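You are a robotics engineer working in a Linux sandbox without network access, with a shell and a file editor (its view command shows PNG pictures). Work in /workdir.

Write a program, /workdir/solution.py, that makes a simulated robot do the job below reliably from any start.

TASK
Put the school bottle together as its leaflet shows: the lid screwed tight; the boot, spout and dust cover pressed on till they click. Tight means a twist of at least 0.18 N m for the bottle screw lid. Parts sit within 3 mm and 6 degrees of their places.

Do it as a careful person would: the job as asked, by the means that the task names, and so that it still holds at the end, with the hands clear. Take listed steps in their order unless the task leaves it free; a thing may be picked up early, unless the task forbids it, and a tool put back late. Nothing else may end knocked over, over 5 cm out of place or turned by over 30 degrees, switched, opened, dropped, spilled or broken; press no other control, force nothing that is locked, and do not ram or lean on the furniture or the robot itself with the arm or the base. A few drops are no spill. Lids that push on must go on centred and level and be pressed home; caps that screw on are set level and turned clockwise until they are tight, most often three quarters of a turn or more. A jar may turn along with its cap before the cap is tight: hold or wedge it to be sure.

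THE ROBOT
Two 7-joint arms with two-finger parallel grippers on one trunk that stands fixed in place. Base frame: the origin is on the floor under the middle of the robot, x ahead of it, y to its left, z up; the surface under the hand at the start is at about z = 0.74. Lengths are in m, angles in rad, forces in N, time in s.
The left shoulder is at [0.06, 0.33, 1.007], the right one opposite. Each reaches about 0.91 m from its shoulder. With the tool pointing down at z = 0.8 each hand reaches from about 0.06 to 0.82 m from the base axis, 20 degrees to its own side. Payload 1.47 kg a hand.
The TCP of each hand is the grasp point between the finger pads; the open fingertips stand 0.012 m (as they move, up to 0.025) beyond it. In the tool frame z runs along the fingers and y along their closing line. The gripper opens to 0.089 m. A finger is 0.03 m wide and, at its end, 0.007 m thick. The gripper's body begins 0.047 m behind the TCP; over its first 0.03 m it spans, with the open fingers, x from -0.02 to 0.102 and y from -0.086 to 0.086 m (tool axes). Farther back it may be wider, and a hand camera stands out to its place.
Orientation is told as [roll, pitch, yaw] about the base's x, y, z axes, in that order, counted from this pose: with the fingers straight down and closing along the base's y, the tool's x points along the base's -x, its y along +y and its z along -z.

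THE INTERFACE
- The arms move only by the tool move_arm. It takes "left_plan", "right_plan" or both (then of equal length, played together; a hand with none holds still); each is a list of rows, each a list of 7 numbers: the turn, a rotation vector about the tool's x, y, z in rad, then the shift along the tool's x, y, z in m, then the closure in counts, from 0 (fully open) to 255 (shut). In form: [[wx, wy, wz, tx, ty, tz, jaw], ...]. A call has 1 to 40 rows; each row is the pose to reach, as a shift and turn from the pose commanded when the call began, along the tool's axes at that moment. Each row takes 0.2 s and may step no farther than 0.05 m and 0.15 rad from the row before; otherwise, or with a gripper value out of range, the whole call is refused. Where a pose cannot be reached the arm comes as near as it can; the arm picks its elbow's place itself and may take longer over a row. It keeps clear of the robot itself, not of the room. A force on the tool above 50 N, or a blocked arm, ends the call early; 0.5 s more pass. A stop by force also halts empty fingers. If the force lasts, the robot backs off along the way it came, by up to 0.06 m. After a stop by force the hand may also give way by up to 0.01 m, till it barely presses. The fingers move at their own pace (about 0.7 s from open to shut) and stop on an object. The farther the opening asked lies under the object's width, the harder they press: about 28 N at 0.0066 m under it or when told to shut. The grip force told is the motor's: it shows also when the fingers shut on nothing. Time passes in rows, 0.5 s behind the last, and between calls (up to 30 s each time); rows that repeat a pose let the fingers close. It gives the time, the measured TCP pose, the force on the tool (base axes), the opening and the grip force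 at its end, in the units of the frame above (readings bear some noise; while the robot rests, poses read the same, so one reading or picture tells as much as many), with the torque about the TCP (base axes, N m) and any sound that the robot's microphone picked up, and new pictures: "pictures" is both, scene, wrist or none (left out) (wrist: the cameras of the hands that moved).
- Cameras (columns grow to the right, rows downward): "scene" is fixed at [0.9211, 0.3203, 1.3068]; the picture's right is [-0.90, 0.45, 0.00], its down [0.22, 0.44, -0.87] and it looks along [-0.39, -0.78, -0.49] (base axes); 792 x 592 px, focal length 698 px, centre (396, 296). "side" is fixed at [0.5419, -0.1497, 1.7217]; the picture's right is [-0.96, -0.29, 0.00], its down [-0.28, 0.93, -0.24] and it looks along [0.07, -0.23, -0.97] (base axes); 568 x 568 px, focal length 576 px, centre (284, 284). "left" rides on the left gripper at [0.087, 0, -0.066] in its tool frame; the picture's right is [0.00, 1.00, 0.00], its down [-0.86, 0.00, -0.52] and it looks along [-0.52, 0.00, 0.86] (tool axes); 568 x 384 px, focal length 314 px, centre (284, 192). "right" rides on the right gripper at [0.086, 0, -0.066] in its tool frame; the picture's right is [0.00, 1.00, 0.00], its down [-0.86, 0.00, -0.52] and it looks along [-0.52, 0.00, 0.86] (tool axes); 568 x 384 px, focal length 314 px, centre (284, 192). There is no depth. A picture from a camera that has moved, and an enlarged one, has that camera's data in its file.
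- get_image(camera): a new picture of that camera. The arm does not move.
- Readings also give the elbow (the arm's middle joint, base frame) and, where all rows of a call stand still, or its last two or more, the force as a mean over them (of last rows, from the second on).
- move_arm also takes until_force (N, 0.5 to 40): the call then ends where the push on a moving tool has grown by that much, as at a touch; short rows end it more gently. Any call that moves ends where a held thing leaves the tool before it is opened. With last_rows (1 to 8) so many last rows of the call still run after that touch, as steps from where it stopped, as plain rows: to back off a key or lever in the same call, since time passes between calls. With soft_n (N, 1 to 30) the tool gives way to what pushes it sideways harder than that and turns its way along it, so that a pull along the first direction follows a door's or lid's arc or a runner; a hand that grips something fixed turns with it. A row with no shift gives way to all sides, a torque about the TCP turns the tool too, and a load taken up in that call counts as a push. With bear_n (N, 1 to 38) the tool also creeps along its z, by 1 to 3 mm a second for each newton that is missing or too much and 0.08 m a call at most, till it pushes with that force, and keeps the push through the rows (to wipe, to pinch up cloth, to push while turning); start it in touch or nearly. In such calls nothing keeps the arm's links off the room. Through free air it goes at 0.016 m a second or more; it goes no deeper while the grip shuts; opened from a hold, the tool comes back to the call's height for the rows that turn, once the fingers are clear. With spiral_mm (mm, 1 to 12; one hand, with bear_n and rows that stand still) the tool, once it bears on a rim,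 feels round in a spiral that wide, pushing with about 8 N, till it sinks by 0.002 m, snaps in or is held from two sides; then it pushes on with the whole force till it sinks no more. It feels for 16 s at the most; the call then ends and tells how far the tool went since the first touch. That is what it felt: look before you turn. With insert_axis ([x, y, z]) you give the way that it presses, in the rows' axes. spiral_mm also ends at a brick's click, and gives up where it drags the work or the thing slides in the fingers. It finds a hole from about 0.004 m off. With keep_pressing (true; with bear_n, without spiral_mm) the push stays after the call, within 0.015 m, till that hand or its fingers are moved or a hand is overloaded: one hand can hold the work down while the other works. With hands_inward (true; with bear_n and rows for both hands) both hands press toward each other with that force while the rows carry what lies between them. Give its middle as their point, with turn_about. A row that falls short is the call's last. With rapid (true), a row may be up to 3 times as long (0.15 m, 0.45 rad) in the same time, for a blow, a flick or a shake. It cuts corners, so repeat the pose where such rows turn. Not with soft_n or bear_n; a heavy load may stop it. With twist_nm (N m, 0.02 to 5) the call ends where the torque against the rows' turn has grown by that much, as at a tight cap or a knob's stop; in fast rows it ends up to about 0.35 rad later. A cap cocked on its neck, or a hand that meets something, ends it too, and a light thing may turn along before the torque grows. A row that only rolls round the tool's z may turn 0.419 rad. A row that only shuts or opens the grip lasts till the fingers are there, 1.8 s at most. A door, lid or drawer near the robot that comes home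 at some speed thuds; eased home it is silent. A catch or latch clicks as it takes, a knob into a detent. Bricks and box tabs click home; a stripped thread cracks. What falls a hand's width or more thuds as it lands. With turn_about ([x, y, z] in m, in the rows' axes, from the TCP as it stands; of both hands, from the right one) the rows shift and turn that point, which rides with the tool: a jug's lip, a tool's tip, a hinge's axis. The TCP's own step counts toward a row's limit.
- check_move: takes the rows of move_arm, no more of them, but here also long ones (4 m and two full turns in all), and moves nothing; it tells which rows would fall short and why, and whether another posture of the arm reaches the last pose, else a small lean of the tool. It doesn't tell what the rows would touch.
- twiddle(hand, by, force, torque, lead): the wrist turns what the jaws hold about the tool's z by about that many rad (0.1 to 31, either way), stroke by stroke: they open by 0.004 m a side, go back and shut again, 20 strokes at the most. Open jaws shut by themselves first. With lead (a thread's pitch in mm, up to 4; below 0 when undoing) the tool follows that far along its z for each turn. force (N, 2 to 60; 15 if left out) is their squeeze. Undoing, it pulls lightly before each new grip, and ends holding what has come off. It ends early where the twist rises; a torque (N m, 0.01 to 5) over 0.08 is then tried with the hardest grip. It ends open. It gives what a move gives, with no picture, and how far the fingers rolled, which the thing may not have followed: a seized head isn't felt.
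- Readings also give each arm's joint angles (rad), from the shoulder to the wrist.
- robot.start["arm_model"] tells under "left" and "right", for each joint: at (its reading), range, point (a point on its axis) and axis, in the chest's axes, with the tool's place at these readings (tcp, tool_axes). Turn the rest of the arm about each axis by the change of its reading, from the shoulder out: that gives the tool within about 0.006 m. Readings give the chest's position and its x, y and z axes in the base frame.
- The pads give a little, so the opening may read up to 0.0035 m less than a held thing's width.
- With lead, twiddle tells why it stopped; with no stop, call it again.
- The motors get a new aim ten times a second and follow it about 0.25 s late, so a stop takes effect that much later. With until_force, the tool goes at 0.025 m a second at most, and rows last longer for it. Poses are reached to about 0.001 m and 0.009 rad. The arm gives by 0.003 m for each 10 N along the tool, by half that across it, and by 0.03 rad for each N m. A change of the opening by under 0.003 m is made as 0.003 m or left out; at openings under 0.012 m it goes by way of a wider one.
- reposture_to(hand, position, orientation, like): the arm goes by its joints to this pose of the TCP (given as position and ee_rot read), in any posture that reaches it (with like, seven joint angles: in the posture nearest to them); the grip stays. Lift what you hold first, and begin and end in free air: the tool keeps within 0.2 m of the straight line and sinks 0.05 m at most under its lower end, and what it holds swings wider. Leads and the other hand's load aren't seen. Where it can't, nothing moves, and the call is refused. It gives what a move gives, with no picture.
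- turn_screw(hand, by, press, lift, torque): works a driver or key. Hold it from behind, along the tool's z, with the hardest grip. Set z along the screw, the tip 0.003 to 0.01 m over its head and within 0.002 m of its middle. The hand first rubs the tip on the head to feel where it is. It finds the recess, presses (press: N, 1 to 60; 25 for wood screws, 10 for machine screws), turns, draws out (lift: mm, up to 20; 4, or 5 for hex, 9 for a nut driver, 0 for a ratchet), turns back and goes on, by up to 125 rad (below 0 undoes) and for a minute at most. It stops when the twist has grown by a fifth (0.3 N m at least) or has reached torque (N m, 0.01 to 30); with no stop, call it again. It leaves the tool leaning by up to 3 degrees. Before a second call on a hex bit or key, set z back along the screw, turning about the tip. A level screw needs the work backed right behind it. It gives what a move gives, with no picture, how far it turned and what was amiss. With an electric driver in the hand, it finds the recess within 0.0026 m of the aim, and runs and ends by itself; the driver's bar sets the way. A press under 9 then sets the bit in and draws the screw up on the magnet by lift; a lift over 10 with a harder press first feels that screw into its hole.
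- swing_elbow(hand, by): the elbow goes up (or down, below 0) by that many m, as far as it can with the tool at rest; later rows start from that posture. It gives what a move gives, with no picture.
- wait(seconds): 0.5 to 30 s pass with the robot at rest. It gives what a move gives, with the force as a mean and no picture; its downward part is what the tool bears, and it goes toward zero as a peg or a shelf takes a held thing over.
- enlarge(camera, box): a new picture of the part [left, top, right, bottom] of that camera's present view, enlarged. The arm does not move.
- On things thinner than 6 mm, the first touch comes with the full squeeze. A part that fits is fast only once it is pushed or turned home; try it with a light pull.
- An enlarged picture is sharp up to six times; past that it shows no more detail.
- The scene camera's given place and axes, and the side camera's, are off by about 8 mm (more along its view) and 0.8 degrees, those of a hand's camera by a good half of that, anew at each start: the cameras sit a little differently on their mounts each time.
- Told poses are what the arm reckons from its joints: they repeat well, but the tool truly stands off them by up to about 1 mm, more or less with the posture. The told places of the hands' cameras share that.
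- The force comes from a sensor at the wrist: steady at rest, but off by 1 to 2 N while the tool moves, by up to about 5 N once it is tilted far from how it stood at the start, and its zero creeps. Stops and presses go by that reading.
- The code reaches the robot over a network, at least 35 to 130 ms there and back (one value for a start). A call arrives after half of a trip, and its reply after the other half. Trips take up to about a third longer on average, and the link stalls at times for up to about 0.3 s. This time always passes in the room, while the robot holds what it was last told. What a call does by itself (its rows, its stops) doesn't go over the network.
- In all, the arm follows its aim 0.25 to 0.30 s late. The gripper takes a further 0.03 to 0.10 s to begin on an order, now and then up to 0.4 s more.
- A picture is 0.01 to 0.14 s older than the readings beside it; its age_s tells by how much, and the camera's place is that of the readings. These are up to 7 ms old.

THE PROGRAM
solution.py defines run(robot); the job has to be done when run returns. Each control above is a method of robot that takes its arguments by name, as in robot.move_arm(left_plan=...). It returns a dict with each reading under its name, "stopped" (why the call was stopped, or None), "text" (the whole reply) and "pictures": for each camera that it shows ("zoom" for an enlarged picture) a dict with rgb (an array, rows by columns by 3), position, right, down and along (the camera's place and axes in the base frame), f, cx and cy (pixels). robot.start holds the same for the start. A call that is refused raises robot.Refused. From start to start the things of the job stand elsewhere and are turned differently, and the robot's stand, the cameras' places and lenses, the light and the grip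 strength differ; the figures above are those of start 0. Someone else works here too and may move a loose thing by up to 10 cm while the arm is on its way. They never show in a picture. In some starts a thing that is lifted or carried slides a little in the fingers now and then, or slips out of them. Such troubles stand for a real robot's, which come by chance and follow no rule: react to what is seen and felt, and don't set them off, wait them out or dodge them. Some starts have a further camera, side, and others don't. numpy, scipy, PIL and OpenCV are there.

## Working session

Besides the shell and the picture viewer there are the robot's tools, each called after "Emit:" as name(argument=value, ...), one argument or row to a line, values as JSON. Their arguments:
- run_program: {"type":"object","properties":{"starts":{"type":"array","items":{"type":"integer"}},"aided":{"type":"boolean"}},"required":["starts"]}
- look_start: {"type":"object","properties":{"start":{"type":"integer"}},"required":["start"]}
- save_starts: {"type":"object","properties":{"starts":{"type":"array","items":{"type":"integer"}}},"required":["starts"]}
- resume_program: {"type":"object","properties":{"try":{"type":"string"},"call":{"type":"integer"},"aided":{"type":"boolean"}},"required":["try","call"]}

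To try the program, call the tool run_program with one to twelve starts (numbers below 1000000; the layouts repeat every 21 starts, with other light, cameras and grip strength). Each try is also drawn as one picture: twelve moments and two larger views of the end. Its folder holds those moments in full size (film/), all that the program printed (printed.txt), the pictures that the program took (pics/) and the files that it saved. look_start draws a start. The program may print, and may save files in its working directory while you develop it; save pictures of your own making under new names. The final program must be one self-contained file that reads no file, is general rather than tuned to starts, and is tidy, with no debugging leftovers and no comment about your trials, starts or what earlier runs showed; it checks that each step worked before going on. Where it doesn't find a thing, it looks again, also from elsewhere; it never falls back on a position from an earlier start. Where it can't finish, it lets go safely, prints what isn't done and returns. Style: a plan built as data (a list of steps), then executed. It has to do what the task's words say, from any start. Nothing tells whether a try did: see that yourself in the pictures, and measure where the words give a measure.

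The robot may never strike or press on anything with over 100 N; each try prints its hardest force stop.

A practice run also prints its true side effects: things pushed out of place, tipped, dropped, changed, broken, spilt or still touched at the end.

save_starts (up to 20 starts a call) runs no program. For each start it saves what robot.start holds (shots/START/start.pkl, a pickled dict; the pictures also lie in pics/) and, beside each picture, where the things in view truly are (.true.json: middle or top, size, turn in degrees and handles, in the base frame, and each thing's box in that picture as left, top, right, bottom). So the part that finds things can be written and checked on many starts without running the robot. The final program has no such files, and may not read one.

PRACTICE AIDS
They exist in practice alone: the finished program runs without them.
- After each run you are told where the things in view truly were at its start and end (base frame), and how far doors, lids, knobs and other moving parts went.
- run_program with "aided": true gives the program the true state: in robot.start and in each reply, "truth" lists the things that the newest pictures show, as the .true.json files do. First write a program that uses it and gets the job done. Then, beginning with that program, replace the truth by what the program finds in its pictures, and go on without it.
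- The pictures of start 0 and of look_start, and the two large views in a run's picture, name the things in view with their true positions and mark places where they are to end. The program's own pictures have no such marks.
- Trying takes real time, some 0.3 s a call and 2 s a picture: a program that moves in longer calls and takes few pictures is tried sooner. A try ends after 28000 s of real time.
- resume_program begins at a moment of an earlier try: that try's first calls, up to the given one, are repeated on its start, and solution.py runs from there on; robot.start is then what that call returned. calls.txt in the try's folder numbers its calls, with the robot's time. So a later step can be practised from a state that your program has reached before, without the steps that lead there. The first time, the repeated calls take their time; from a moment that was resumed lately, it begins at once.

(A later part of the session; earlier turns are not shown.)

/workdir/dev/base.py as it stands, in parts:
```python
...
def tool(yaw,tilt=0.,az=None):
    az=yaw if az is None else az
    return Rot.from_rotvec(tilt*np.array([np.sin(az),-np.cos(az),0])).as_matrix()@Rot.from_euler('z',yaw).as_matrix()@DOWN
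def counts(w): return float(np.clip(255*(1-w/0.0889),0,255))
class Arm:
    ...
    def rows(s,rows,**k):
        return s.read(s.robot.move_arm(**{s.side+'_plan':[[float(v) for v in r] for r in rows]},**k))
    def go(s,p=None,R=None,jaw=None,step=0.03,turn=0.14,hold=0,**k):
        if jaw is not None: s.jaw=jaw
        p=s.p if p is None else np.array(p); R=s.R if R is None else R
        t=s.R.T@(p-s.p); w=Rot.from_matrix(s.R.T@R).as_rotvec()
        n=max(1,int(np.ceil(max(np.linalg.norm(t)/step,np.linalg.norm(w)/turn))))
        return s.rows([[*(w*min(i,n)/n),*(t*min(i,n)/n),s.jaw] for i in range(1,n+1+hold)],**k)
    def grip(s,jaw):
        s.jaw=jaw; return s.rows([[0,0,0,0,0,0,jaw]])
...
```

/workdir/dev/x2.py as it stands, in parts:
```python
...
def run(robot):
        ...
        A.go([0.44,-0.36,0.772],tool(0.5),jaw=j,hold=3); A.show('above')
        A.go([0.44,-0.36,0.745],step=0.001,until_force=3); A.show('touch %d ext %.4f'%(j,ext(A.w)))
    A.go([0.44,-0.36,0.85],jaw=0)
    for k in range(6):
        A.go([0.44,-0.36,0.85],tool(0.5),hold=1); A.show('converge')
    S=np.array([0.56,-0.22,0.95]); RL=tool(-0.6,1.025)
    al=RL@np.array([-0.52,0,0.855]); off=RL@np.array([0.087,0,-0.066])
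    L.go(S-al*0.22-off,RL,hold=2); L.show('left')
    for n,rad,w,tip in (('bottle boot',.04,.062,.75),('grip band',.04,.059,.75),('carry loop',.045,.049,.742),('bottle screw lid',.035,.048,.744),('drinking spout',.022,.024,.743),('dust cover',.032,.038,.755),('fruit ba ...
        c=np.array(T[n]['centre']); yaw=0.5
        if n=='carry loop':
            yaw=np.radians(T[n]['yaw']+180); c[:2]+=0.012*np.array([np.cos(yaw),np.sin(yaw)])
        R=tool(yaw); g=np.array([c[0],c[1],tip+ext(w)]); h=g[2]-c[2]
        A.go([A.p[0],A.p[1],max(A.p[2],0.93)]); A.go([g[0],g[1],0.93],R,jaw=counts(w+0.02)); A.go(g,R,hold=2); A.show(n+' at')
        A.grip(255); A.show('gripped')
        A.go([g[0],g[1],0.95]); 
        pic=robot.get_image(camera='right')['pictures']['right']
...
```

```bash
cd /workdir; cat > dev/geo0.py <<'E'
import numpy as np, cv2
from scipy.spatial.transform import Rotation as Rot
from scipy.ndimage import map_coordinates, gaussian_filter
def hits(P,o,d):
    a,b=P[:-1],P[1:]
    nr,nz=(b-a)[:,1],-(b-a)[:,0]
    e=nr*a[:,0]+nz*(a[:,1]-o[2])
    dx,dy,dz=d[:,:1],d[:,1:2],d[:,2:]
    A=nr**2*(dx**2+dy**2)-(nz*dz)**2; B=nr**2*(o[0]*dx+o[1]*dy)+e*nz*dz; C=nr**2*(o[0]**2+o[1]**2)-e**2
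    best=np.full(len(d),np.inf); flat=np.abs(nr)<1e-9
    with np.errstate(all='ignore'):
        root=np.sqrt(B*B-A*C)
        for sg in (-1,1):
            t=np.where(flat,(a[:,1]-o[2])/dz,(-B+sg*root)/A)
            s=np.where(flat,(np.hypot(o[0]+t*dx,o[1]+t*dy)-a[:,0])/-nz,(o[2]+t*dz-a[:,1])/nr)
            best=np.minimum(best,np.where((s>=0)&(s<=1)&(t>0),t,np.inf).min(1))
    return best
def cands(P,o,step):
    out=[]
    for k in range(len(P)-1):
        r,z=P[k]
        if r>0:
            n=max(12,int(2*np.pi*r/step)); out+= [(k,0,f,0) for f in np.arange(n)*2*np.pi/n]
        dr,dz=P[k+1]-P[k]
        if abs(dz)>1e-9:
            c=(dz*r-dr*(z-o[2]))/(dz*np.hypot(o[0],o[1]))
            if abs(c)<1:
                n=int(np.hypot(dr,dz)/step)
                for sg in(-1,1): out+=[(k,(i+.5)/n,np.arctan2(o[1],o[0])+sg*np.arccos(c),1) for i in range(n)]
    return np.array(out)
def pts(P,c):
    k=c[:,0].astype(int); v=P[k]+c[:,1:2]*(P[k+1]-P[k]); cs,sn=np.cos(c[:,2]),np.sin(c[:,2]); dv=P[k+1]-P[k]
    return np.c_[v[:,0]*cs,v[:,0]*sn,v[:,1]],np.where(c[:,3:]>0,np.c_[dv[:,0]*cs,dv[:,0]*sn,dv[:,1]],np.c_[-sn,cs,0*cs])
def sil(P,o,step=0.0012,crease=()):
    c=cands(P,o,step); X,T=pts(P,c); d=X-o; N=np.cross(d,T); N/=np.linalg.norm(N,axis=1)[:,None]
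    h1,h2=hits(P,o,d+2e-5*N),hits(P,o,d-2e-5*N)
    ok=np.isinf(h1)!=np.isinf(h2)
    N*=np.where(np.isinf(h1),1,-1)[:,None]
    ok|=np.isin(c[:,0],crease)&(c[:,3]==0)&(np.maximum(h1,h2)>0.998)
    return c[ok],X[ok],N[ok]
def proj(pic,cal,X):
    Rc=np.array([pic['right'],pic['down'],pic['along']]).T
    q=((X-pic['position'])@Rc-cal[:3])@Rot.from_rotvec(cal[3:6]).as_matrix()
    return np.c_[pic['cx']+pic['f']*q[:,0]/q[:,2],pic['cy']+pic['f']*q[:,1]/q[:,2]]-0.5
def eye(pic,cal): return pic['position']+np.array([pic['right'],pic['down'],pic['along']]).T@cal[:3]
def edges(img,u,n,L):
    t=np.arange(-L-2,L+2.01,0.5); xy=u[:,None]+n[:,None]*t[None,:,None]
    v=np.stack([map_coordinates(img[...,c],[xy[...,1],xy[...,0]],order=1,mode='nearest') for c in range(3)],-1)
    g=np.linalg.norm(v[:,2:]-v[:,:-2],axis=2); t=t[1:-1]
    k=np.clip((g*np.exp(-0.5*(t/L)**2)).argmax(1),2,len(t)-3); i=np.arange(len(u))
    w=np.stack([g[i,k+j] for j in range(-2,3)],1); w2=w-w.min(1)[:,None]+1e-6
    return t[k]+0.5*(w2@np.arange(-2,3))/w2.sum(1),g[i,k]
E
cat > dev/dims.py <<'E'
import sys,pickle,json; sys.path.insert(0,'dev')
from geo0 import *
from PIL import Image
from scipy.optimize import least_squares
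np.set_printoptions(precision=2,suppress=True,linewidth=200)
PR={'bottle boot':([(0,0),(29.5,0),(31,1.5),(31,29.5),(30.5,30),(28.4,30),(27.4,29),(27.4,3),(0,3)],[5,7]),
'grip band':([(26.5,0),(29,0),(29.5,.5),(29.5,21.5),(29,22),(25.5,22),(25.5,1),(26.5,0)],[5]),
'carry loop':([(20,0),(23.7,0),(24.5,.8),(24.5,7.2),(23.7,8),(20,8),(19.2,7.2),(19.2,.8),(20,0)],[]),
'bottle screw lid':([(0,0),(23.5,0),(24,.5),(24,16),(23,17),(15,17),(15,21),(14,22),(8,22),(8,28.5),(7,29.5),(5,29.5),(5,15),(0,15)],[11,10,6]),
'drinking spout':([(0,0),(11.8,0),(11.8,11),(7.5,14.5),(7.5,22),(6.5,23.5),(3,23.5),(3,10),(0,10)],[6]),
'dust cover':([(0,0),(18.7,0),(18.7,29),(16.5,33),(0,33)],[3]),
'fruit basket insert':([(0,0),(12.5,0),(14,1.5),(14,59),(18.4,59),(18.4,62),(11.5,62),(11.5,2),(0,2)],[6]),
'school bottle':([(0,0),(25,0),(27,2),(27,70),(25,71),(25,121),(21,126),(17,126),(17,135),(18.7,136),(18.7,146),(17.7,147),(15.5,147),(15.5,120),(0,120)],[12])}
P={k:np.array(v[0])/1e3 for k,v in PR.items()}; P0={k:v.copy() for k,v in P.items()}
obs=[]
for x in pickle.load(open('runs/003_start4/x1.pkl','rb')): obs.append(dict(name=x['name'],pic=x['zoom'],cam=0,pose=x['name'])); 
pos={}
for x in pickle.load(open('runs/003_start4/x1.pkl','rb')):
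    pos[x['name']]=np.r_[x['c'][:2],.74,0,0]
pos['carry loop'][:2]+=0.012*np.array([np.cos(.61),np.sin(.61)])
for i,n in enumerate(['school bottle','fruit basket insert','bottle boot','grip band','bottle screw lid','carry loop','dust cover','drinking spout','school bottle']):
    f='runs/002_start4/pics/%03d_zoom'%(5+i); p={k:np.array(v) for k,v in json.load(open(f+'.json')).items()}; p['rgb']=np.array(Image.open(f+'.png').convert('RGB'))
    obs.append(dict(name=n,pic=p,cam=1,pose=n))
for o in obs: o['img']=gaussian_filter(o['pic']['rgb'].astype(float),(.8,.8,0))
cal=np.zeros((2,6)); names=list(P)
def prep(o):
    c,X,N=sil(P[o['name']],eye(o['pic'],cal[o['cam']])-pos[o['pose']][:3],crease=PR[o['name']][1]); X=X+pos[o['pose']][:3]
    u=proj(o['pic'],cal[o['cam']],X); n=proj(o['pic'],cal[o['cam']],X+1e-4*N)-u; n/=np.linalg.norm(n,axis=1)[:,None]
    return c,u,n
for o in obs:
    c,u,n=prep(o); G=[np.gradient(o['img'],axis=a) for a in (1,0)]; best=(0,0,0)
    H,W=o['img'].shape[:2]
    for dx in range(-100,101,2):
        for dy in range(-100,101,2):
            xi=np.clip((u[::3,0]+dx).astype(int),0,W-1); yi=np.clip((u[::3,1]+dy).astype(int),0,H-1)
            s=np.minimum(np.linalg.norm(G[0][yi,xi]*n[::3,:1]+G[1][yi,xi]*n[::3,1:],axis=1),12).mean()
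            if s>best[0]: best=(s,dx,dy)
    o['sh']=np.array(best[1:]); print(o['name'],best)
for it,L in enumerate([8,10,8,6,5,4,3,3,2]):
    for o in obs:
        c,u,n=prep(o); u=u+(o['sh'] if it==0 else 0); t,g=edges(o['img'],u,n,L); ok=g>6
        o['m']=(c[ok],(u+n*t[:,None])[ok],n[ok])
    free=it>=2
    def unpack(x):
        cl=x[:12].reshape(2,6); ps={k:np.r_[x[12+2*i:14+2*i],.74] for i,k in enumerate(names)}; PP={}; j=28
        for k in names:
            if free: PP[k]=np.where(P0[k]==0,0,x[j:j+P[k].size].reshape(-1,2)); j+=P[k].size
            else: PP[k]=P[k]
        return cl,ps,PP
    def f(x):
        cl,ps,PP=unpack(x); r=[]
        for o in obs:
            c,m,n=o['m']; X=pts(PP[o['name']],c)[0]+ps[o['pose']]
            r.append(((proj(o['pic'],cl[o['cam']],X)-m)*n).sum(1))
        f.r=list(r); r.append(cl[:,:3].ravel()*30); r.append(cl[:,3:].ravel()*10)
        if free:
            for k in names:
                d=PP[k]-P0[k]; r.append(d.ravel()*200); dd=np.diff(d,axis=0); z=np.abs(np.diff(P0[k],axis=0))<1e-9
                r.append((dd*np.where(z,1e5,400)).ravel())
        return np.concatenate(r)
    x0=np.r_[cal.ravel(),np.concatenate([pos[k][:2] for k in names]),np.concatenate([P[k].ravel() for k in names]) if free else []]
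    s=least_squares(f,x0,loss='soft_l1' if it<4 else 'cauchy',f_scale=1.,x_scale=1e-3,max_nfev=12); f(s.x)
    cal,ps,P=unpack(s.x)
    for k in names:
        pos[k][:3]=ps[k]
        for i in range(len(P[k])-1):
            if P0[k][i,1]==P0[k][i+1,1]: P[k][i+1,1]=P[k][i,1]
    print(it,cal*1e3,np.array([np.median(abs(r)) for r in f.r]))
for k in names: print(k,pos[k][:2]*1e3,(P[k]*1e3).round(2).tolist())
W=Image.new('RGB',(568*4,384*4))
for i,o in enumerate(obs[1:24:3]+obs[25:]):
    c,u,n=prep(o); im=o['pic']['rgb'].copy()
    for p in u: cv2.circle(im,(int(round(p[0]*16)),int(round(p[1]*16))),16,(255,0,0),-1,cv2.LINE_AA,4)
    if o['cam']: im=im[104:488,112:680]
    W.paste(Image.fromarray(im),(568*(i%4),384*(i//4)))
W.save('dev/m0.png')
E
time python3 dev/dims.py 2>&1 | tail -32
```

```text
grip band (np.float64(11.151827436263634), 56, -34)
bottle screw lid (np.float64(9.315031344886725), 58, -30)
carry loop (np.float64(11.37189594505903), 58, -36)
dust cover (np.float64(7.275509404885789), 66, -28)
drinking spout (np.float64(10.960128879961), 64, -32)
school bottle (np.float64(6.114353209509249), 82, -22)
0 [[ 2.8   1.38 -5.04 -0.25  0.86  0.01]
 [-7.07  2.31 -1.16 -4.26 -5.58  2.35]] [1.6  1.26 1.14 1.19 1.2  1.46 1.29 0.88 0.71 2.41 2.25 1.87 2.   4.81 3.57 1.4  1.3  1.01 1.46 1.09 1.45 1.27 0.73 0.56 1.54 1.2  1.4  2.59 1.81 1.86 1.41 1.77 3.39]
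1 [[  2.42   1.09  -5.84  -1.19   2.23  -4.73]
 [ -8.2   -4.22  -3.17 -10.33  -4.26   2.74]] [0.96 0.56 1.07 0.75 0.66 0.92 1.71 0.74 0.87 2.33 2.08 1.93 1.22 1.19 1.49 1.06 0.97 0.92 1.16 1.14 1.61 0.67 0.64 0.79 0.46 2.21 1.82 1.02 1.07 0.93 1.14 0.58 1.9 ]
2 [[  2.38   0.91  -4.78  -1.81   2.41  -4.73]
 [ -8.1   -4.02  -2.55 -10.28  -4.28   3.52]] [0.76 0.44 0.87 0.57 0.25 0.56 1.   0.49 0.65 0.86 1.58 1.11 0.97 0.61 0.62 0.35 0.39 0.36 0.69 0.45 0.79 0.5  0.31 0.4  0.22 0.64 0.48 0.29 1.   0.41 0.59 0.27 0.49]
3 [[  2.36   0.8   -4.69  -2.19   2.47  -4.77]
 [ -8.07  -3.88  -2.28 -10.23  -4.29   3.78]] [0.76 0.38 0.78 0.56 0.21 0.58 0.92 0.36 0.45 0.51 1.25 0.94 0.94 0.63 0.64 0.36 0.32 0.34 0.61 0.41 0.73 0.5  0.23 0.34 0.22 0.6  0.35 0.25 0.63 0.34 0.5  0.23 0.69]
4 [[ 2.24  0.27 -4.89 -4.73  2.9  -6.  ]
 [-7.94 -2.73 -1.76 -9.3  -4.42  4.48]] [0.35 0.39 0.58 0.47 0.24 0.5  0.69 0.32 0.29 0.64 0.82 0.71 0.92 0.58 0.48 0.22 0.26 0.2  0.4  0.35 0.52 0.34 0.25 0.3  0.18 0.22 0.28 0.12 0.41 0.36 0.32 0.25 0.18]
5 [[ 2.18  0.12 -5.01 -5.53  3.16 -7.19]
 [-7.87 -2.78 -1.77 -9.34 -4.49  4.62]] [0.37 0.37 0.57 0.4  0.26 0.45 0.6  0.28 0.22 0.68 0.76 0.77 0.72 0.64 0.56 0.24 0.26 0.21 0.35 0.31 0.47 0.27 0.25 0.28 0.21 0.16 0.28 0.12 0.42 0.34 0.29 0.2  0.2 ]
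6 [[ 2.12  0.08 -5.07 -5.83  3.44 -7.75]
 [-7.89 -2.76 -1.79 -9.29 -4.46  4.67]] [0.37 0.35 0.54 0.39 0.27 0.42 0.52 0.27 0.19 0.75 0.67 0.73 0.72 0.65 0.66 0.26 0.26 0.2  0.35 0.3  0.45 0.27 0.25 0.28 0.21 0.17 0.27 0.13 0.41 0.39 0.27 0.18 0.2 ]
7 [[ 2.11  0.08 -5.06 -5.85  3.47 -7.77]
 [-7.86 -2.77 -1.78 -9.3  -4.49  4.7 ]] [0.35 0.33 0.55 0.39 0.27 0.41 0.49 0.26 0.19 0.71 0.73 0.74 0.73 0.68 0.68 0.26 0.26 0.21 0.34 0.31 0.43 0.27 0.24 0.28 0.22 0.17 0.26 0.13 0.4  0.38 0.28 0.2  0.22]
8 [[ 2.09  0.04 -5.09 -6.02  3.59 -8.01]
 [-7.8  -2.68 -1.76 -9.22 -4.54  4.79]] [0.33 0.32 0.51 0.39 0.27 0.39 0.36 0.26 0.19 0.65 0.7  0.74 0.75 0.66 0.63 0.26 0.26 0.2  0.31 0.3  0.41 0.26 0.23 0.28 0.22 0.16 0.27 0.13 0.35 0.4  0.27 0.2  0.22]
bottle boot [ 637.83 -386.42] [[0.0, 0.0], [29.38, 0.0], [31.03, 1.95], [30.84, 29.46], [30.43, 29.88], [28.43, 29.88], [27.31, 29.37], [27.31, 4.0], [0.0, 4.0]]
grip band [ 557.69 -552.57] [[26.18, 0.0], [28.95, 0.0], [29.29, 0.81], [29.26, 20.65], [28.86, 21.78], [25.38, 21.78], [25.38, 0.87], [26.41, 0.0]]
carry loop [ 461.42 -464.67] [[20.05, 0.0], [23.74, 0.0], [24.51, 0.47], [24.51, 6.47], [23.89, 7.56], [20.03, 7.56], [19.39, 6.38], [19.4, 0.47], [20.15, 0.0]]
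bottle screw lid [ 552.18 -433.85] [[0.0, 0.0], [23.63, 0.0], [23.84, 0.92], [23.97, 14.2], [23.23, 16.38], [12.6, 16.38], [14.26, 20.89], [13.63, 21.92], [7.88, 21.92], [7.88, 28.38], [7.02, 29.31], [4.91, 29.31], [4.91, 14.89], [0.0, 14.89]]
drinking spout [ 514.09 -258.  ] [[0.0, 0.0], [11.98, 0.0], [11.98, 10.63], [7.48, 14.15], [7.48, 21.57], [6.56, 23.01], [2.9, 23.01], [2.9, 9.72], [0.0, 9.72]]
dust cover [ 583.06 -270.01] [[0.0, 0.0], [18.7, 0.0], [18.56, 27.36], [17.22, 31.22], [0.0, 31.22]]
fruit basket insert [ 697.47 -270.78] [[0.0, 0.0], [12.7, 0.0], [14.46, 2.1], [14.46, 59.44], [18.25, 59.44], [18.51, 62.55], [11.38, 62.55], [11.38, 2.32], [0.0, 2.32]]
school bottle [ 746.65 -151.37] [[0.0, 0.0], [24.98, 0.0], [26.96, 3.22], [26.96, 70.27], [25.04, 70.3], [24.9, 120.51], [20.81, 125.9], [16.64, 125.9], [16.64, 135.23], [17.92, 136.65], [17.92, 147.17], [18.06, 146.97], [16.09, 146.97], [17.18, 119.98], [0.0, 119.98]]
real	0m58.808s
user	1m8.012s
sys	0m0.799s
```

View /workdir/dev/m0.png

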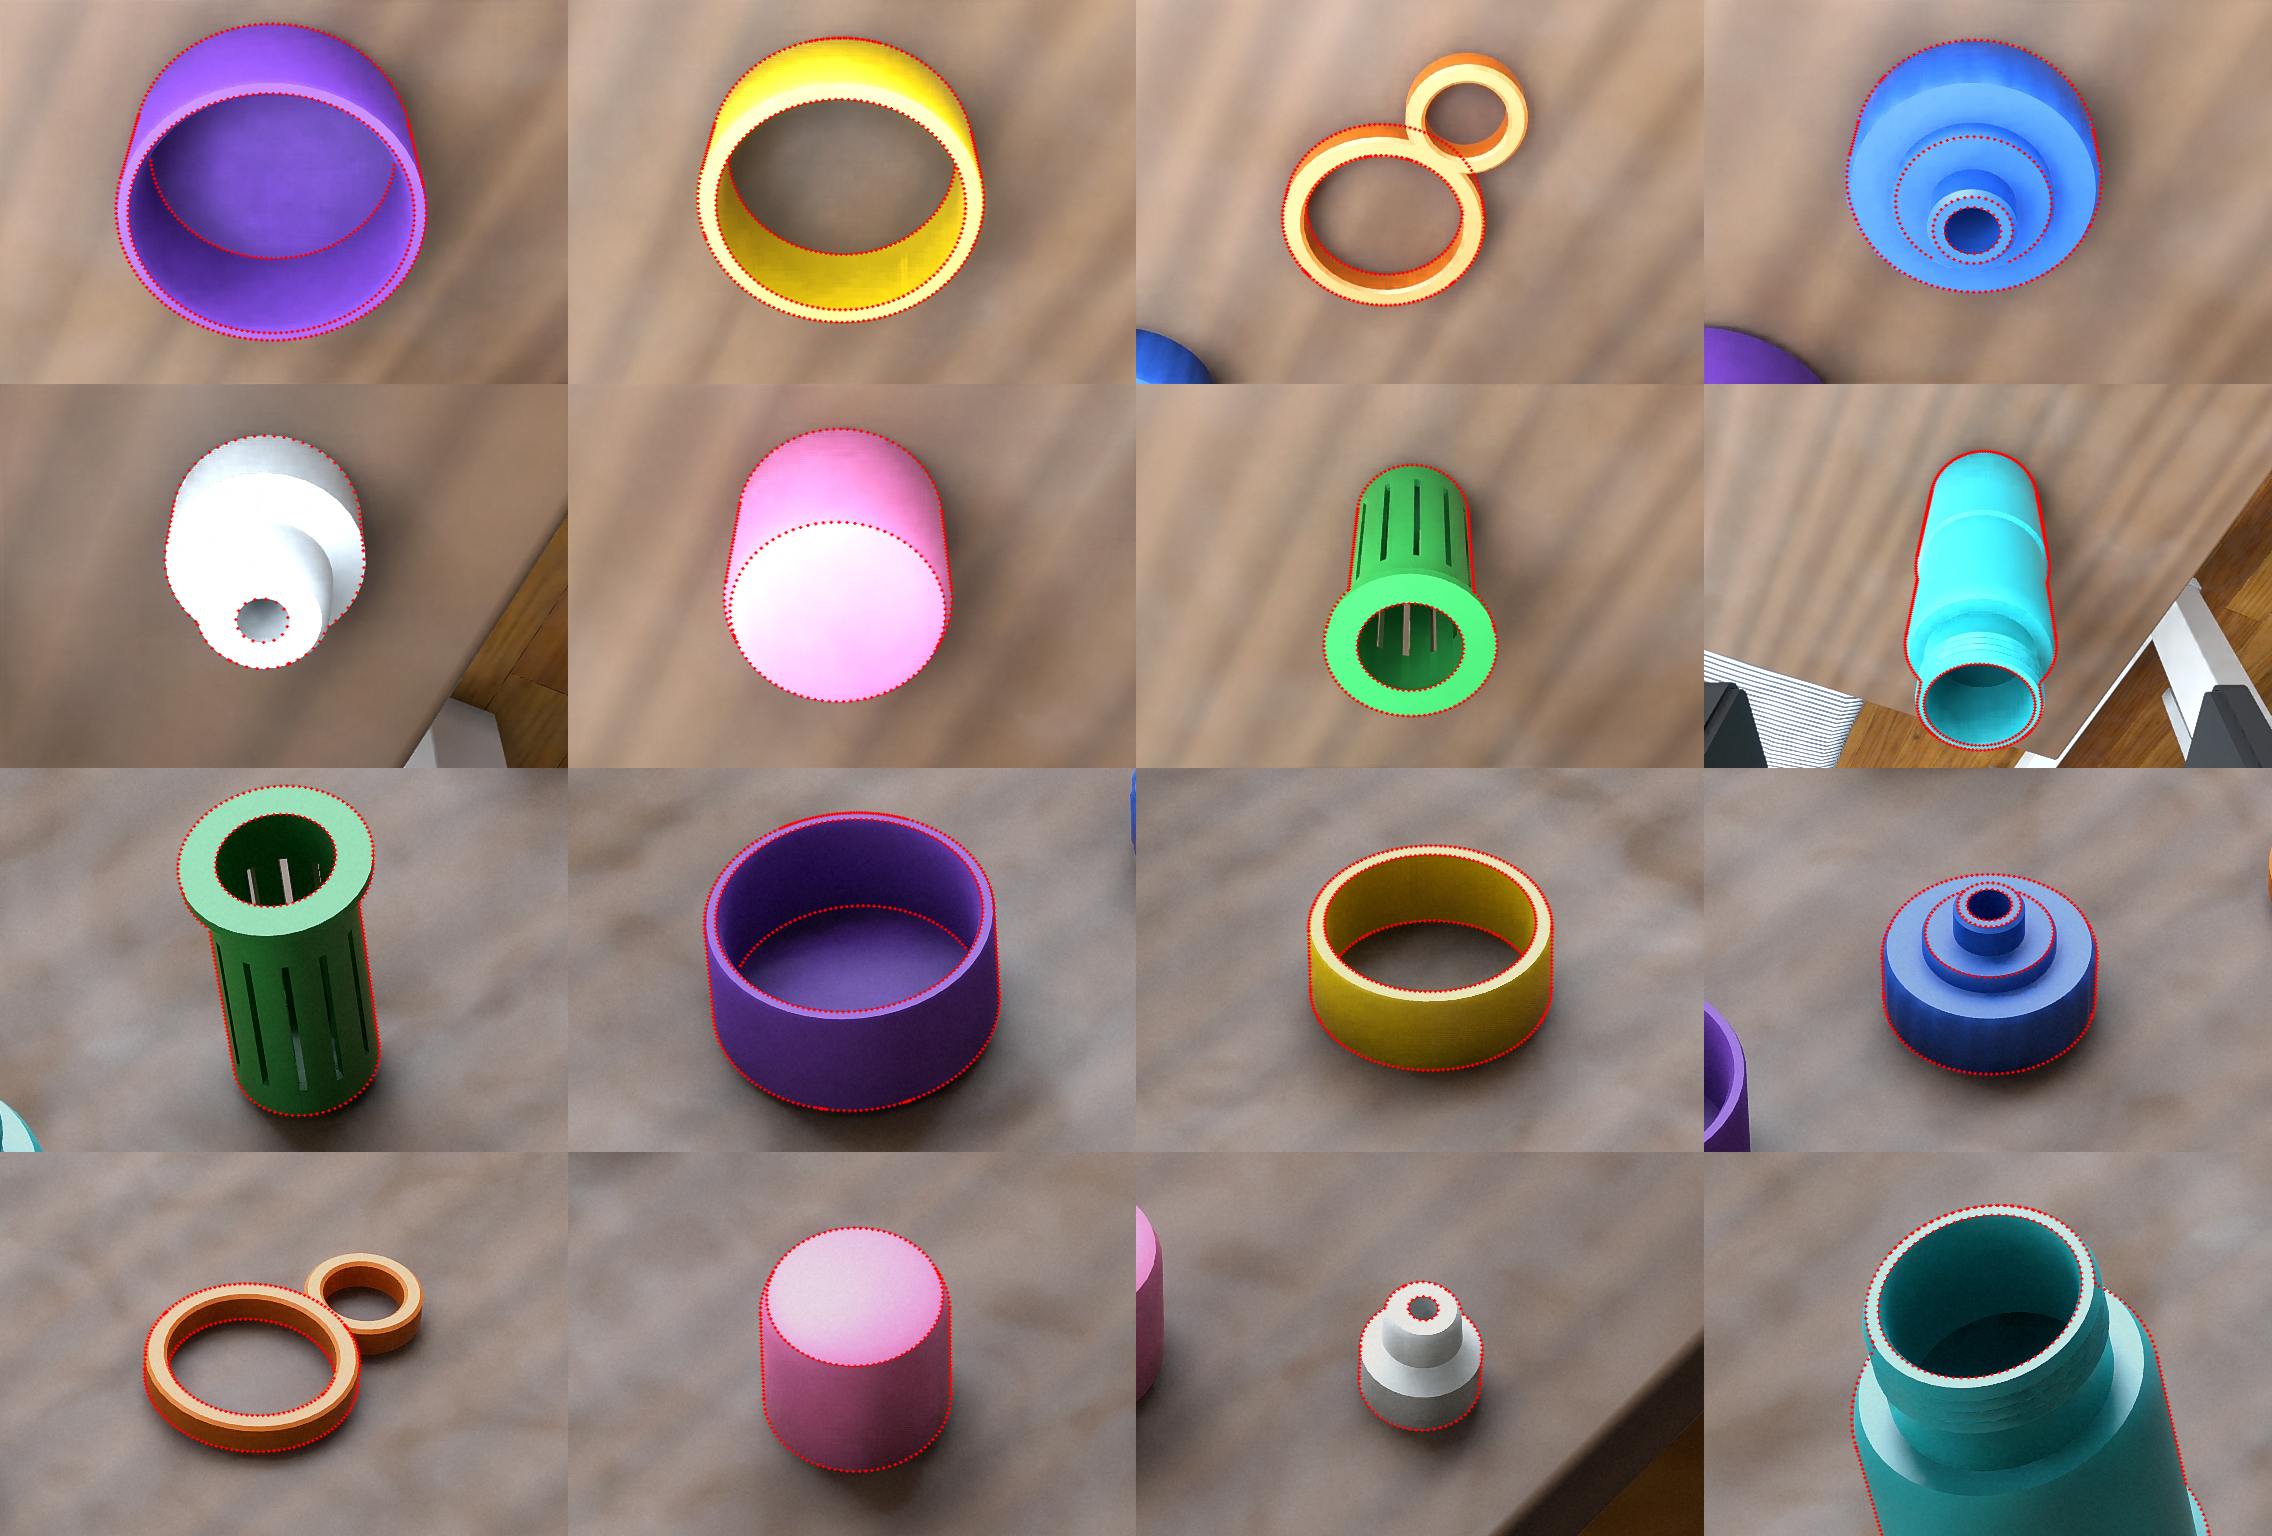

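```bash
cd /workdir; cat > dev/x3.py <<'E'
def ext(w): return 0.012+np.sqrt(0.055**2-(0.035465-(0.0889-w)/2)**2)-0.042039
def show(A,tag):
    print('%-14s t %.1f'%(tag,A.r['time_s']),A.p,np.array(A.r['right_ee_rot']),'w',A.w,A.r['right_gripper_force'],'F',A.F,'M',A.M,(A.r['stopped'] or '')[:90],[l[:200] for l in A.r['text'].split('\n') if not l.startswith(("left_","right_","chest","time_s","right joints","left joints","stopped"))])
def truth(robot,names):
    r=robot.get_image(camera='side')
    for t in r['truth']:
        if t['name'] in names: print('      ',t['name'],t['centre'],t['yaw'],t['tilt'],t['foot_top_z'])
def run(robot):
    A=Arm(robot,'right')
    P={'bottle boot':(637.8,-386.4),'grip band':(557.7,-552.6),'carry loop':(461.4,-464.7),'bottle screw lid':(552.2,-433.9),'drinking spout':(514.1,-258),'dust cover':(583.1,-270),'fruit basket insert':(697.5,-270.8),'school bottle':(746.7,-151.4)}
    B=np.array(P['bottle boot'])/1e3
    def fine(p,R):
        for k in range(4):
            A.go(p,R,hold=1)
            if np.linalg.norm(A.p-p)<0.00035: break
    for n,w,tip,seat in (('school bottle',.0374,.128,.744),('grip band',.059,.012,.8143),('carry loop',.049,.002,.870),('fruit basket insert',.037,.057,.8315),('bottle screw lid',.048,.004,.884),('drinking spout',.024,.003,.902),('dust cover',.037,.012,.897)):
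        R=tool(0.61); c=np.array(P[n])/1e3; h=tip+ext(w); g=np.r_[c,.7405+h]
        A.go([A.p[0],A.p[1],0.97]); A.go([*c,0.97],R,jaw=counts(w+0.02)); fine(g,R); A.grip(255); show(A,n[:12])
        top=0.775 if n=='school bottle' else 0.93 if n in('dust cover',) else 0.92 if n=='drinking spout' else 0.897
        A.go([*c,top+h+0.03]); A.go([*B,top+h+0.03],R); fine(np.r_[B,top+h],R)
        robot.get_image(camera='right')
        A.go([*B,seat+h-0.003],step=0.003,until_force=3); show(A,'touch'); print('   bottom at %.4f'%(A.p[2]-h))
        if n in('school bottle','drinking spout','dust cover'):
            for f in (6,12,18,24,30,36):
                A.rows([[0,0,0,0,0,0,255]]*8,bear_n=f); show(A,'bear %d'%f); print('   bottom at %.4f'%(A.p[2]-h))
        if n=='bottle screw lid':
            for k in range(12):
                A.rows([[0,0,0.1*i,0,0,0,255] for i in range(1,6)],bear_n=6,twist_nm=0.3); show(A,'turn'); 
                if k%3==2: truth(robot,[n,'school bottle'])
                if A.r['stopped'] or k==8: break
        robot.get_image(camera='right')
        A.grip(counts(w+0.012)); show(A,'open'); A.go(A.p+[0,0,0.08]); truth(robot,[n,'bottle boot'])
        if n=='bottle screw lid': A.go(A.p,tool(2.5))
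E
cat dev/base.py dev/x3.py > solution.py
```

```text
(no output)
```

Emit:
run_program(
  starts=[4],
  aided=true,
)

```text
start 4: the program ran to its end; ended at 226 s after 152 calls; force stops 1, the hardest at 56 N; side effects: none; picture: runs/007_start4/film.png
truly, at the start (base frame, m): bottle boot middle [0.638, -0.386, 0.755], turned -122.0 degrees; grip band middle [0.558, -0.552, 0.751], turned -66.0 degrees; carry loop middle [0.452, -0.471, 0.744], turned -145.0 degrees; fruit basket insert middle [0.698, -0.271, 0.771], turned -61.0 degrees; school bottle middle [0.747, -0.152, 0.813], turned -116.0 degrees; bottle screw lid middle [0.552, -0.434, 0.755], turned -120.0 degrees; drinking spout middle [0.514, -0.258, 0.752], turned -111.0 degrees; dust cover middle [0.583, -0.27, 0.757], turned -129.0 degrees; green felt marker middle [0.302, -0.588, 0.748], turned -41.0 degrees; pink felt marker middle [0.338, -0.624, 0.748], turned -48.0 degrees; red felt marker middle [0.382, -0.669, 0.748], turned -43.0 degrees; blue felt marker middle [0.419, -0.705, 0.748], turned -49.0 degrees; yellow marker cap middle [0.238, -0.692, 0.759], turned -45.0 degrees; purple marker cap middle [0.194, -0.648, 0.759], turned -45.0 degrees; pink marker cap middle [0.198, -0.731, 0.759], turned -45.0 degrees; red marker cap middle [0.154, -0.687, 0.759], turned -45.0 degrees
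truly, at the end (base frame, m): bottle boot middle [0.641, -0.389, 0.755], turned -131.0 degrees; grip band middle [0.641, -0.389, 0.825], turned -73.0 degrees; carry loop middle [0.63, -0.393, 0.873], turned -159.0 degrees; fruit basket insert middle [0.681, -0.308, 0.757], turned -27.0 degrees; school bottle middle [0.642, -0.389, 0.817], turned -124.0 degrees; bottle screw lid middle [0.642, -0.389, 0.9], turned 172.0 degrees; drinking spout middle [0.642, -0.389, 0.918], turned -106.0 degrees; dust cover middle [0.642, -0.389, 0.919], turned -128.0 degrees; school bottle leaflet middle [0.777, -0.676, 0.873], turned -131.0 degrees; red felt marker middle [0.382, -0.669, 0.748], turned -43.0 degrees; pink felt marker middle [0.338, -0.624, 0.748], turned -48.0 degrees; blue felt marker middle [0.419, -0.705, 0.748], turned -49.0 degrees
[-2.7  0.2 29.4] M [0.17 0.08 0.01]  ['heard: pop', 'stops so far: 2, the hardest at 56 N']
   bottom at 0.9039
bear 36        t 184.9 [ 0.6424 -0.3895  0.9316] [-0.013 -0.017  0.606] w 0.024 28.1 F [-3.8  0.7 35.7] M [0.24 0.14 0.01]  ['stops so far: 2, the hardest at 56 N']
   bottom at 0.9037
open           t 187.2 [ 0.6432 -0.3894  0.9317] [-0.007 -0.016  0.606] w 0.0359 0.0 F [-0.3 -0.2  0.4] M [ 0.04 -0.05  0.  ]  ['heard: snap', 'stops so far: 2, the hardest at 56 N']
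       bottle boot [0.641, -0.389, 0.755] -132.0 0 [0.74, 0.77]
       drinking spout [0.642, -0.39, 0.919] -109.0 0 [0.907, 0.931]
dust cover     t 198.4 [ 0.5833 -0.2702  0.7769] [0.007 0.    0.616] w 0.0348 27.3 F [-0.2 -0.3  0.6] M [ 0.05 -0.02  0.  ]  ['stops so far: 2, the hardest at 56 N']
touch          t 208.8 [ 0.6381 -0.3866  0.954 ] [-0.002  0.     0.614] w 0.0375 27.6 F [ 0.1 -0.3  0.6] M [ 0.02 -0.02 -0.01] stopped in row 6 (right hand): the force on the tool changed by as much as was asked; the  ['stops so far: 2, the hardest at 56 N']
   bottom at 0.9179
bear 6         t 211.1 [ 0.6386 -0.3869  0.9433] [-0.007 -0.004  0.605] w 0.0375 28.5 F [-0.6  0.1  6.5] M [-0.03 -0.04 -0.01]  ['stops so far: 2, the hardest at 56 N']
   bottom at 0.9072
bear 12        t 213.3 [ 0.6389 -0.387   0.9432] [-0.011 -0.005  0.606] w 0.0375 27.7 F [-1.5 -0.1 10.7] M [-0.1  -0.05 -0.02]  ['stops so far: 2, the hardest at 56 N']
   bottom at 0.9071
bear 18        t 215.6 [ 0.6397 -0.3878  0.9419] [-0.018 -0.01   0.605] w 0.0375 27.7 F [-1.8  0.6 17.8] M [-0.09 -0.12 -0.01]  ['stops so far: 2, the hardest at 56 N']
   bottom at 0.9058
bear 24        t 217.8 [ 0.641  -0.3874  0.9405] [-0.022 -0.014  0.606] w 0.0381 28.0 F [-2.7  0.9 23.2] M [-0.19 -0.15 -0.03]  ['stops so far: 2, the hardest at 56 N']
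   bottom at 0.9044
bear 30        t 220.1 [ 0.6411 -0.3886  0.9269] [-0.01  -0.016  0.604] w 0.0375 28.1 F [-1.9  0.4 28. ] M [ 0.22  0.18 -0.04]  ['heard: snap', 'stops so far: 2, the hardest at 56 N']
   bottom at 0.8908
bear 36        t 222.3 [ 0.6414 -0.3888  0.9266] [-0.007 -0.018  0.604] w 0.0375 27.4 F [-4.6  1.5 36. ] M [ 0.27  0.36 -0.01]  ['stops so far: 2, the hardest at 56 N']
   bottom at 0.8905
open           t 224.3 [ 0.6416 -0.3888  0.9267] [-0.003 -0.014  0.604] w 0.0491 0.0 F [ 0.2 -0.3  0.4] M [0.05 0.04 0.  ]  ['stops so far: 2, the hardest at 56 N']
       bottle boot [0.641, -0.389, 0.755] -131.0 0 [0.74, 0.77]
       dust cover [0.642, -0.389, 0.919] -128.0 0 [0.902, 0.936]
```

```bash
cd /workdir; cut -c1-330 runs/005_start4/printed.txt | head -75
```

```text
cut: runs/005_start4/printed.txt: No such file or directory
```

```bash
cd /workdir; sed -e "s/stopped in row/row/; s/(right hand): //; s/the force on the tool changed by.* the  /UF /; s/'stops so far[^']*'//; s/  */ /g" runs/007_start4/printed.txt | cut -c1-380 | head -75
```

```text
school bottl t 12.0 [ 0.7461 -0.1524 0.8925] [-0.002 0.002 0.611] w 0.0375 27.6 F [-0.3 0. 0.1] M [ 0. -0.05 0. ] []
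touch t 24.7 [ 0.6381 -0.3869 0.898 ] [0.002 0. 0.607] w 0.0375 27.5 F [-0.4 0.4 0.2] M [-0.03 -0.05 0. ] row 12 the force on the tool changed by as much as was asked; the []
 bottom at 0.7459
bear 6 t 26.9 [ 0.6385 -0.3863 0.8978] [-0.002 0. 0.618] w 0.0375 28.0 F [-1.4 0.4 5.7] M [0. 0.09 0. ] []
 bottom at 0.7457
bear 12 t 29.2 [ 0.6389 -0.3861 0.8977] [-0.002 -0.005 0.618] w 0.0375 28.1 F [-2.1 0.7 10. ] M [0.13 0.06 0.01] []
 bottom at 0.7456
bear 18 t 31.4 [ 0.6404 -0.3857 0.8969] [-0.004 -0.007 0.618] w 0.0375 28.1 F [-3.4 0.9 17.1] M [0.17 0.19 0. ] []
 bottom at 0.7448
bear 24 t 33.7 [ 0.6418 -0.3852 0.8963] [-0.009 -0.014 0.618] w 0.0375 28.0 F [-3.4 0.8 22.8] M [0.18 0.07 0. ] []
 bottom at 0.7442
bear 30 t 35.9 [ 0.6416 -0.3856 0.895 ] [-0.007 -0.016 0.62 ] w 0.0375 28.0 F [-7.2 0.6 28.3] M [0.28 0.21 0.07] ['heard: snap']
 bottom at 0.7429
bear 36 t 38.2 [ 0.6419 -0.3854 0.8947] [-0.005 -0.014 0.621] w 0.0375 27.9 F [-9.4 0.4 34.5] M [0.32 0.36 0.07] []
 bottom at 0.7426
open t 40.4 [ 0.6422 -0.3853 0.8948] [-0.005 -0.009 0.623] w 0.0497 0.0 F [-0.3 -0.1 0.2] M [ 0.02 -0.05 0. ] []
 bottle boot [0.641, -0.386, 0.755] -122.0 0 [0.74, 0.77]
 school bottle [0.641, -0.386, 0.818] -116.0 0 [0.744, 0.891]
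grip band t 52.2 [ 0.5578 -0.5531 0.7737] [0.002 0. 0.609] w 0.0581 27.6 F [-0.3 -0.1 0.2] M [ 0.01 -0.05 0. ] []
touch t 67.3 [ 0.6386 -0.3859 0.8485] [-0.007 -0.002 0.616] w 0.0581 27.8 F [ 0.7 -0.1 1.1] M [ 0.05 -0.09 -0.01] row 29 the force on the tool changed by as much as was asked; the []
 bottom at 0.8155
open t 68.5 [ 0.6379 -0.387 0.8478] [-0.007 0. 0.614] w 0.0713 0.1 F [-0.4 0.1 0.3] M [-0.01 -0.06 0. ] []
 bottle boot [0.641, -0.386, 0.755] -123.0 0 [0.74, 0.77]
 grip band [0.64, -0.386, 0.825] -67.0 0 [0.814, 0.836]
carry loop t 79.9 [ 0.4618 -0.4645 0.7661] [ 0. -0.011 0.611] w 0.0489 28.2 F [-0.6 0.1 2.9] M [-0.03 -0.07 -0.01] []
touch t 91.6 [ 0.638 -0.3865 0.8957] [-0.004 0.002 0.611] w 0.0489 27.7 F [0.1 0.2 1. ] M [ 0.02 -0.09 0. ] row 11 the force on the tool changed by as much as was asked; the []
 bottom at 0.8710
open t 92.8 [ 0.638 -0.3865 0.8957] [-0.002 0.002 0.611] w 0.0608 0.0 F [-0.4 -0.1 0.3] M [ 0.02 -0.07 0. ] []
 bottle boot [0.64, -0.386, 0.755] -122.0 0 [0.74, 0.77]
 carry loop [0.63, -0.392, 0.873] -146.0 0 [0.869, 0.877]
fruit basket t 103.5 [ 0.6976 -0.2707 0.8215] [0.002 0.007 0.609] w 0.0 22.9 F [-0.4 -0.1 0.4] M [ 0.03 -0.06 0. ] []
touch t 117.1 [ 0.6381 -0.3865 0.916 ] [-0.004 -0.002 0.611] w 0.0 21.8 F [-0.6 -0.1 0.8] M [ 0.03 -0.06 0. ] row 23 the force on the tool changed by as much as was asked; the []
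 bottom at 0.8349
open t 118.7 [ 0.638 -0.3865 0.9162] [-0.005 -0.004 0.609] w 0.0491 0.1 F [-0.3 -0.1 0.4] M [ 0.03 -0.05 -0.01] []
 bottle boot [0.64, -0.386, 0.755] -122.0 0 [0.74, 0.77]
 fruit basket insert [0.681, -0.308, 0.757] -27.0 86 [0.729, 0.784]
bottle screw t 129.8 [ 0.552 -0.4336 0.7672] [0. 0. 0.611] w 0.0473 27.8 F [-0.4 -0.5 0.3] M [ 0.07 -0.06 -0.01] []
touch t 136.5 [ 0.6384 -0.3867 0.913 ] [0. 0.002 0.611] w 0.0473 27.8 F [-0.5 -0.1 1. ] M [ 0.02 -0.01 0.01] row 6 UF []
 bottom at 0.8861
turn t 138.2 [ 0.6387 -0.3865 0.9128] [0.004 0.002 0.112] w 0.0473 27.8 F [-2.8 -0.3 6.5] M [0.04 0.13 0.01] []
turn t 139.8 [ 0.6386 -0.3865 0.9126] [ 0.005 -0.007 -0.391] w 0.0473 27.2 F [ 0.5 -0.7 6.4] M [0.02 0.08 0. ] []
turn t 141.8 [ 0.638 -0.3896 0.913 ] [ 0.017 -0.006 -0.646] w 0.0473 27.6 F [-0.6 -0.4 -0.7] M [ 0.05 -0.09 -0.01] row 4 the arm was blocked (forearm on the other arm); the command ["right hand out of reach, approached as far as the arm can: row 3 (row 3: the arm would meet the robot's body; short by 0.0 m and 0.017 rad)", 'the right forearm leant on something, up to 30 N', ]
 school bottle [0.639, -0.39, 0.818] -126.0 1 [0.744, 0.892]
 bottle screw lid [0.638, -0.39, 0.9] 168.0 1 [0.885, 0.916]
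open t 143.2 [ 0.6377 -0.3896 0.9138] [ 0.019 -0.005 -0.642] w 0.0605 0.1 F [-0.4 -0.1 0.4] M [ 0.02 -0.06 0. ] ['the right forearm leant on something, up to 10 N', ]
 bottle boot [0.64, -0.389, 0.755] -133.0 0 [0.74, 0.77]
 bottle screw lid [0.64, -0.389, 0.9] 168.0 0 [0.885, 0.915]
drinking spo t 161.8 [ 0.5142 -0.2579 0.7686] [0.004 0. 0.611] w 0.024 27.6 F [-0.3 -0.1 0.5] M [ 0.04 -0.04 0. ] []
touch t 171.4 [ 0.6381 -0.3866 0.9433] [0. 0.002 0.606] w 0.024 28.0 F [-0.4 -0.1 0.6] M [ 0.04 -0.05 0.01] row 4 UF []
 bottom at 0.9154
bear 6 t 173.7 [ 0.6386 -0.3869 0.9433] [-0.003 0. 0.605] w 0.024 27.5 F [-1. 0.1 5. ] M [ 0.01 -0.01 0. ] []
 bottom at 0.9154
bear 12 t 175.9 [ 0.64 -0.3875 0.9435] [-0.009 -0.002 0.606] w 0.024 28.1 F [-2.1 0.4 12.1] M [-0.08 -0.01 -0.01] []
 bottom at 0.9156
bear 18 t 178.2 [ 0.6398 -0.3881 0.9342] [-0.004 -0.004 0.604] w 0.024 27.8 F [-0.2 -1.7 10.2] M [0.11 0. 0.01] ['heard: snap', ]
 bottom at 0.9063
bear 24 t 180.4 [ 0.6404 -0.389 0.932 ] [-0.01 -0.011 0.604] w 0.024 28.0 F [-2.7 -0.5 23.1] M [ 0.1 0.04 -0.04] []
 bottom at 0.9041
bear 30 t 182.7 [ 0.642 -0.389 0.9318] [-0.011 -0.014 0.605] w 0.024 27.9 F [-2.7 0.2 29.4] M [0.17 0.08 0.01] ['heard: pop', ]
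 bottom at 0.9039
bear 36 t 184.9 [ 0.6424 -0.3895 0.9316] [-0.013 -0.017 0.606] w 0.024 28.1 F [-3.8 0.7 35.7] M [0.24 0.14 0.01] []
 bottom at 0.9037
open t 187.2 [ 0.6432 -0.3894 0.9317] [-0.007 -0.016 0.606] w 0.0359 0.0 F [-0.3 -0.2 0.4] M [ 0.04 -0.05 0. ] ['heard: snap', ]
 bottle boot [0.641, -0.389, 0.755] -132.0 0 [0.74, 0.77]
 drinking spout [0.642, -0.39, 0.919] -109.0 0 [0.907, 0.931]
dust cover t 198.4 [ 0.5833 -0.2702 0.7769] [0.007 0. 0.616] w 0.0348 27.3 F [-0.2 -0.3 0.6] M [ 0.05 -0.02 0. ] []
touch t 208.8 [ 0.6381 -0.3866 0.954 ] [-0.002 0. 0.614] w 0.0375 27.6 F [ 0.1 -0.3 0.6] M [ 0.02 -0.02 -0.01] row 6 UF []
 bottom at 0.9179
bear 6 t 211.1 [ 0.6386 -0.3869 0.9433] [-0.007 -0.004 0.605] w 0.0375 28.5 F [-0.6 0.1 6.5] M [-0.03 -0.04 -0.01] []
 bottom at 0.9072
bear 12 t 213.3 [ 0.6389 -0.387 0.9432] [-0.011 -0.005 0.606] w 0.0375 27.7 F [-1.5 -0.1 10.7] M [-0.1 -0.05 -0.02] []
 bottom at 0.9071
bear 18 t 215.6 [ 0.6397 -0.3878 0.9419] [-0.018 -0.01 0.605] w 0.0375 27.7 F [-1.8 0.6 17.8] M [-0.09 -0.12 -0.01] []
 bottom at 0.9058
bear 24 t 217.8 [ 0.641 -0.3874 0.9405] [-0.022 -0.014 0.606] w 0.0381 28.0 F [-2.7 0.9 23.2] M [-0.19 -0.15 -0.03] []
```

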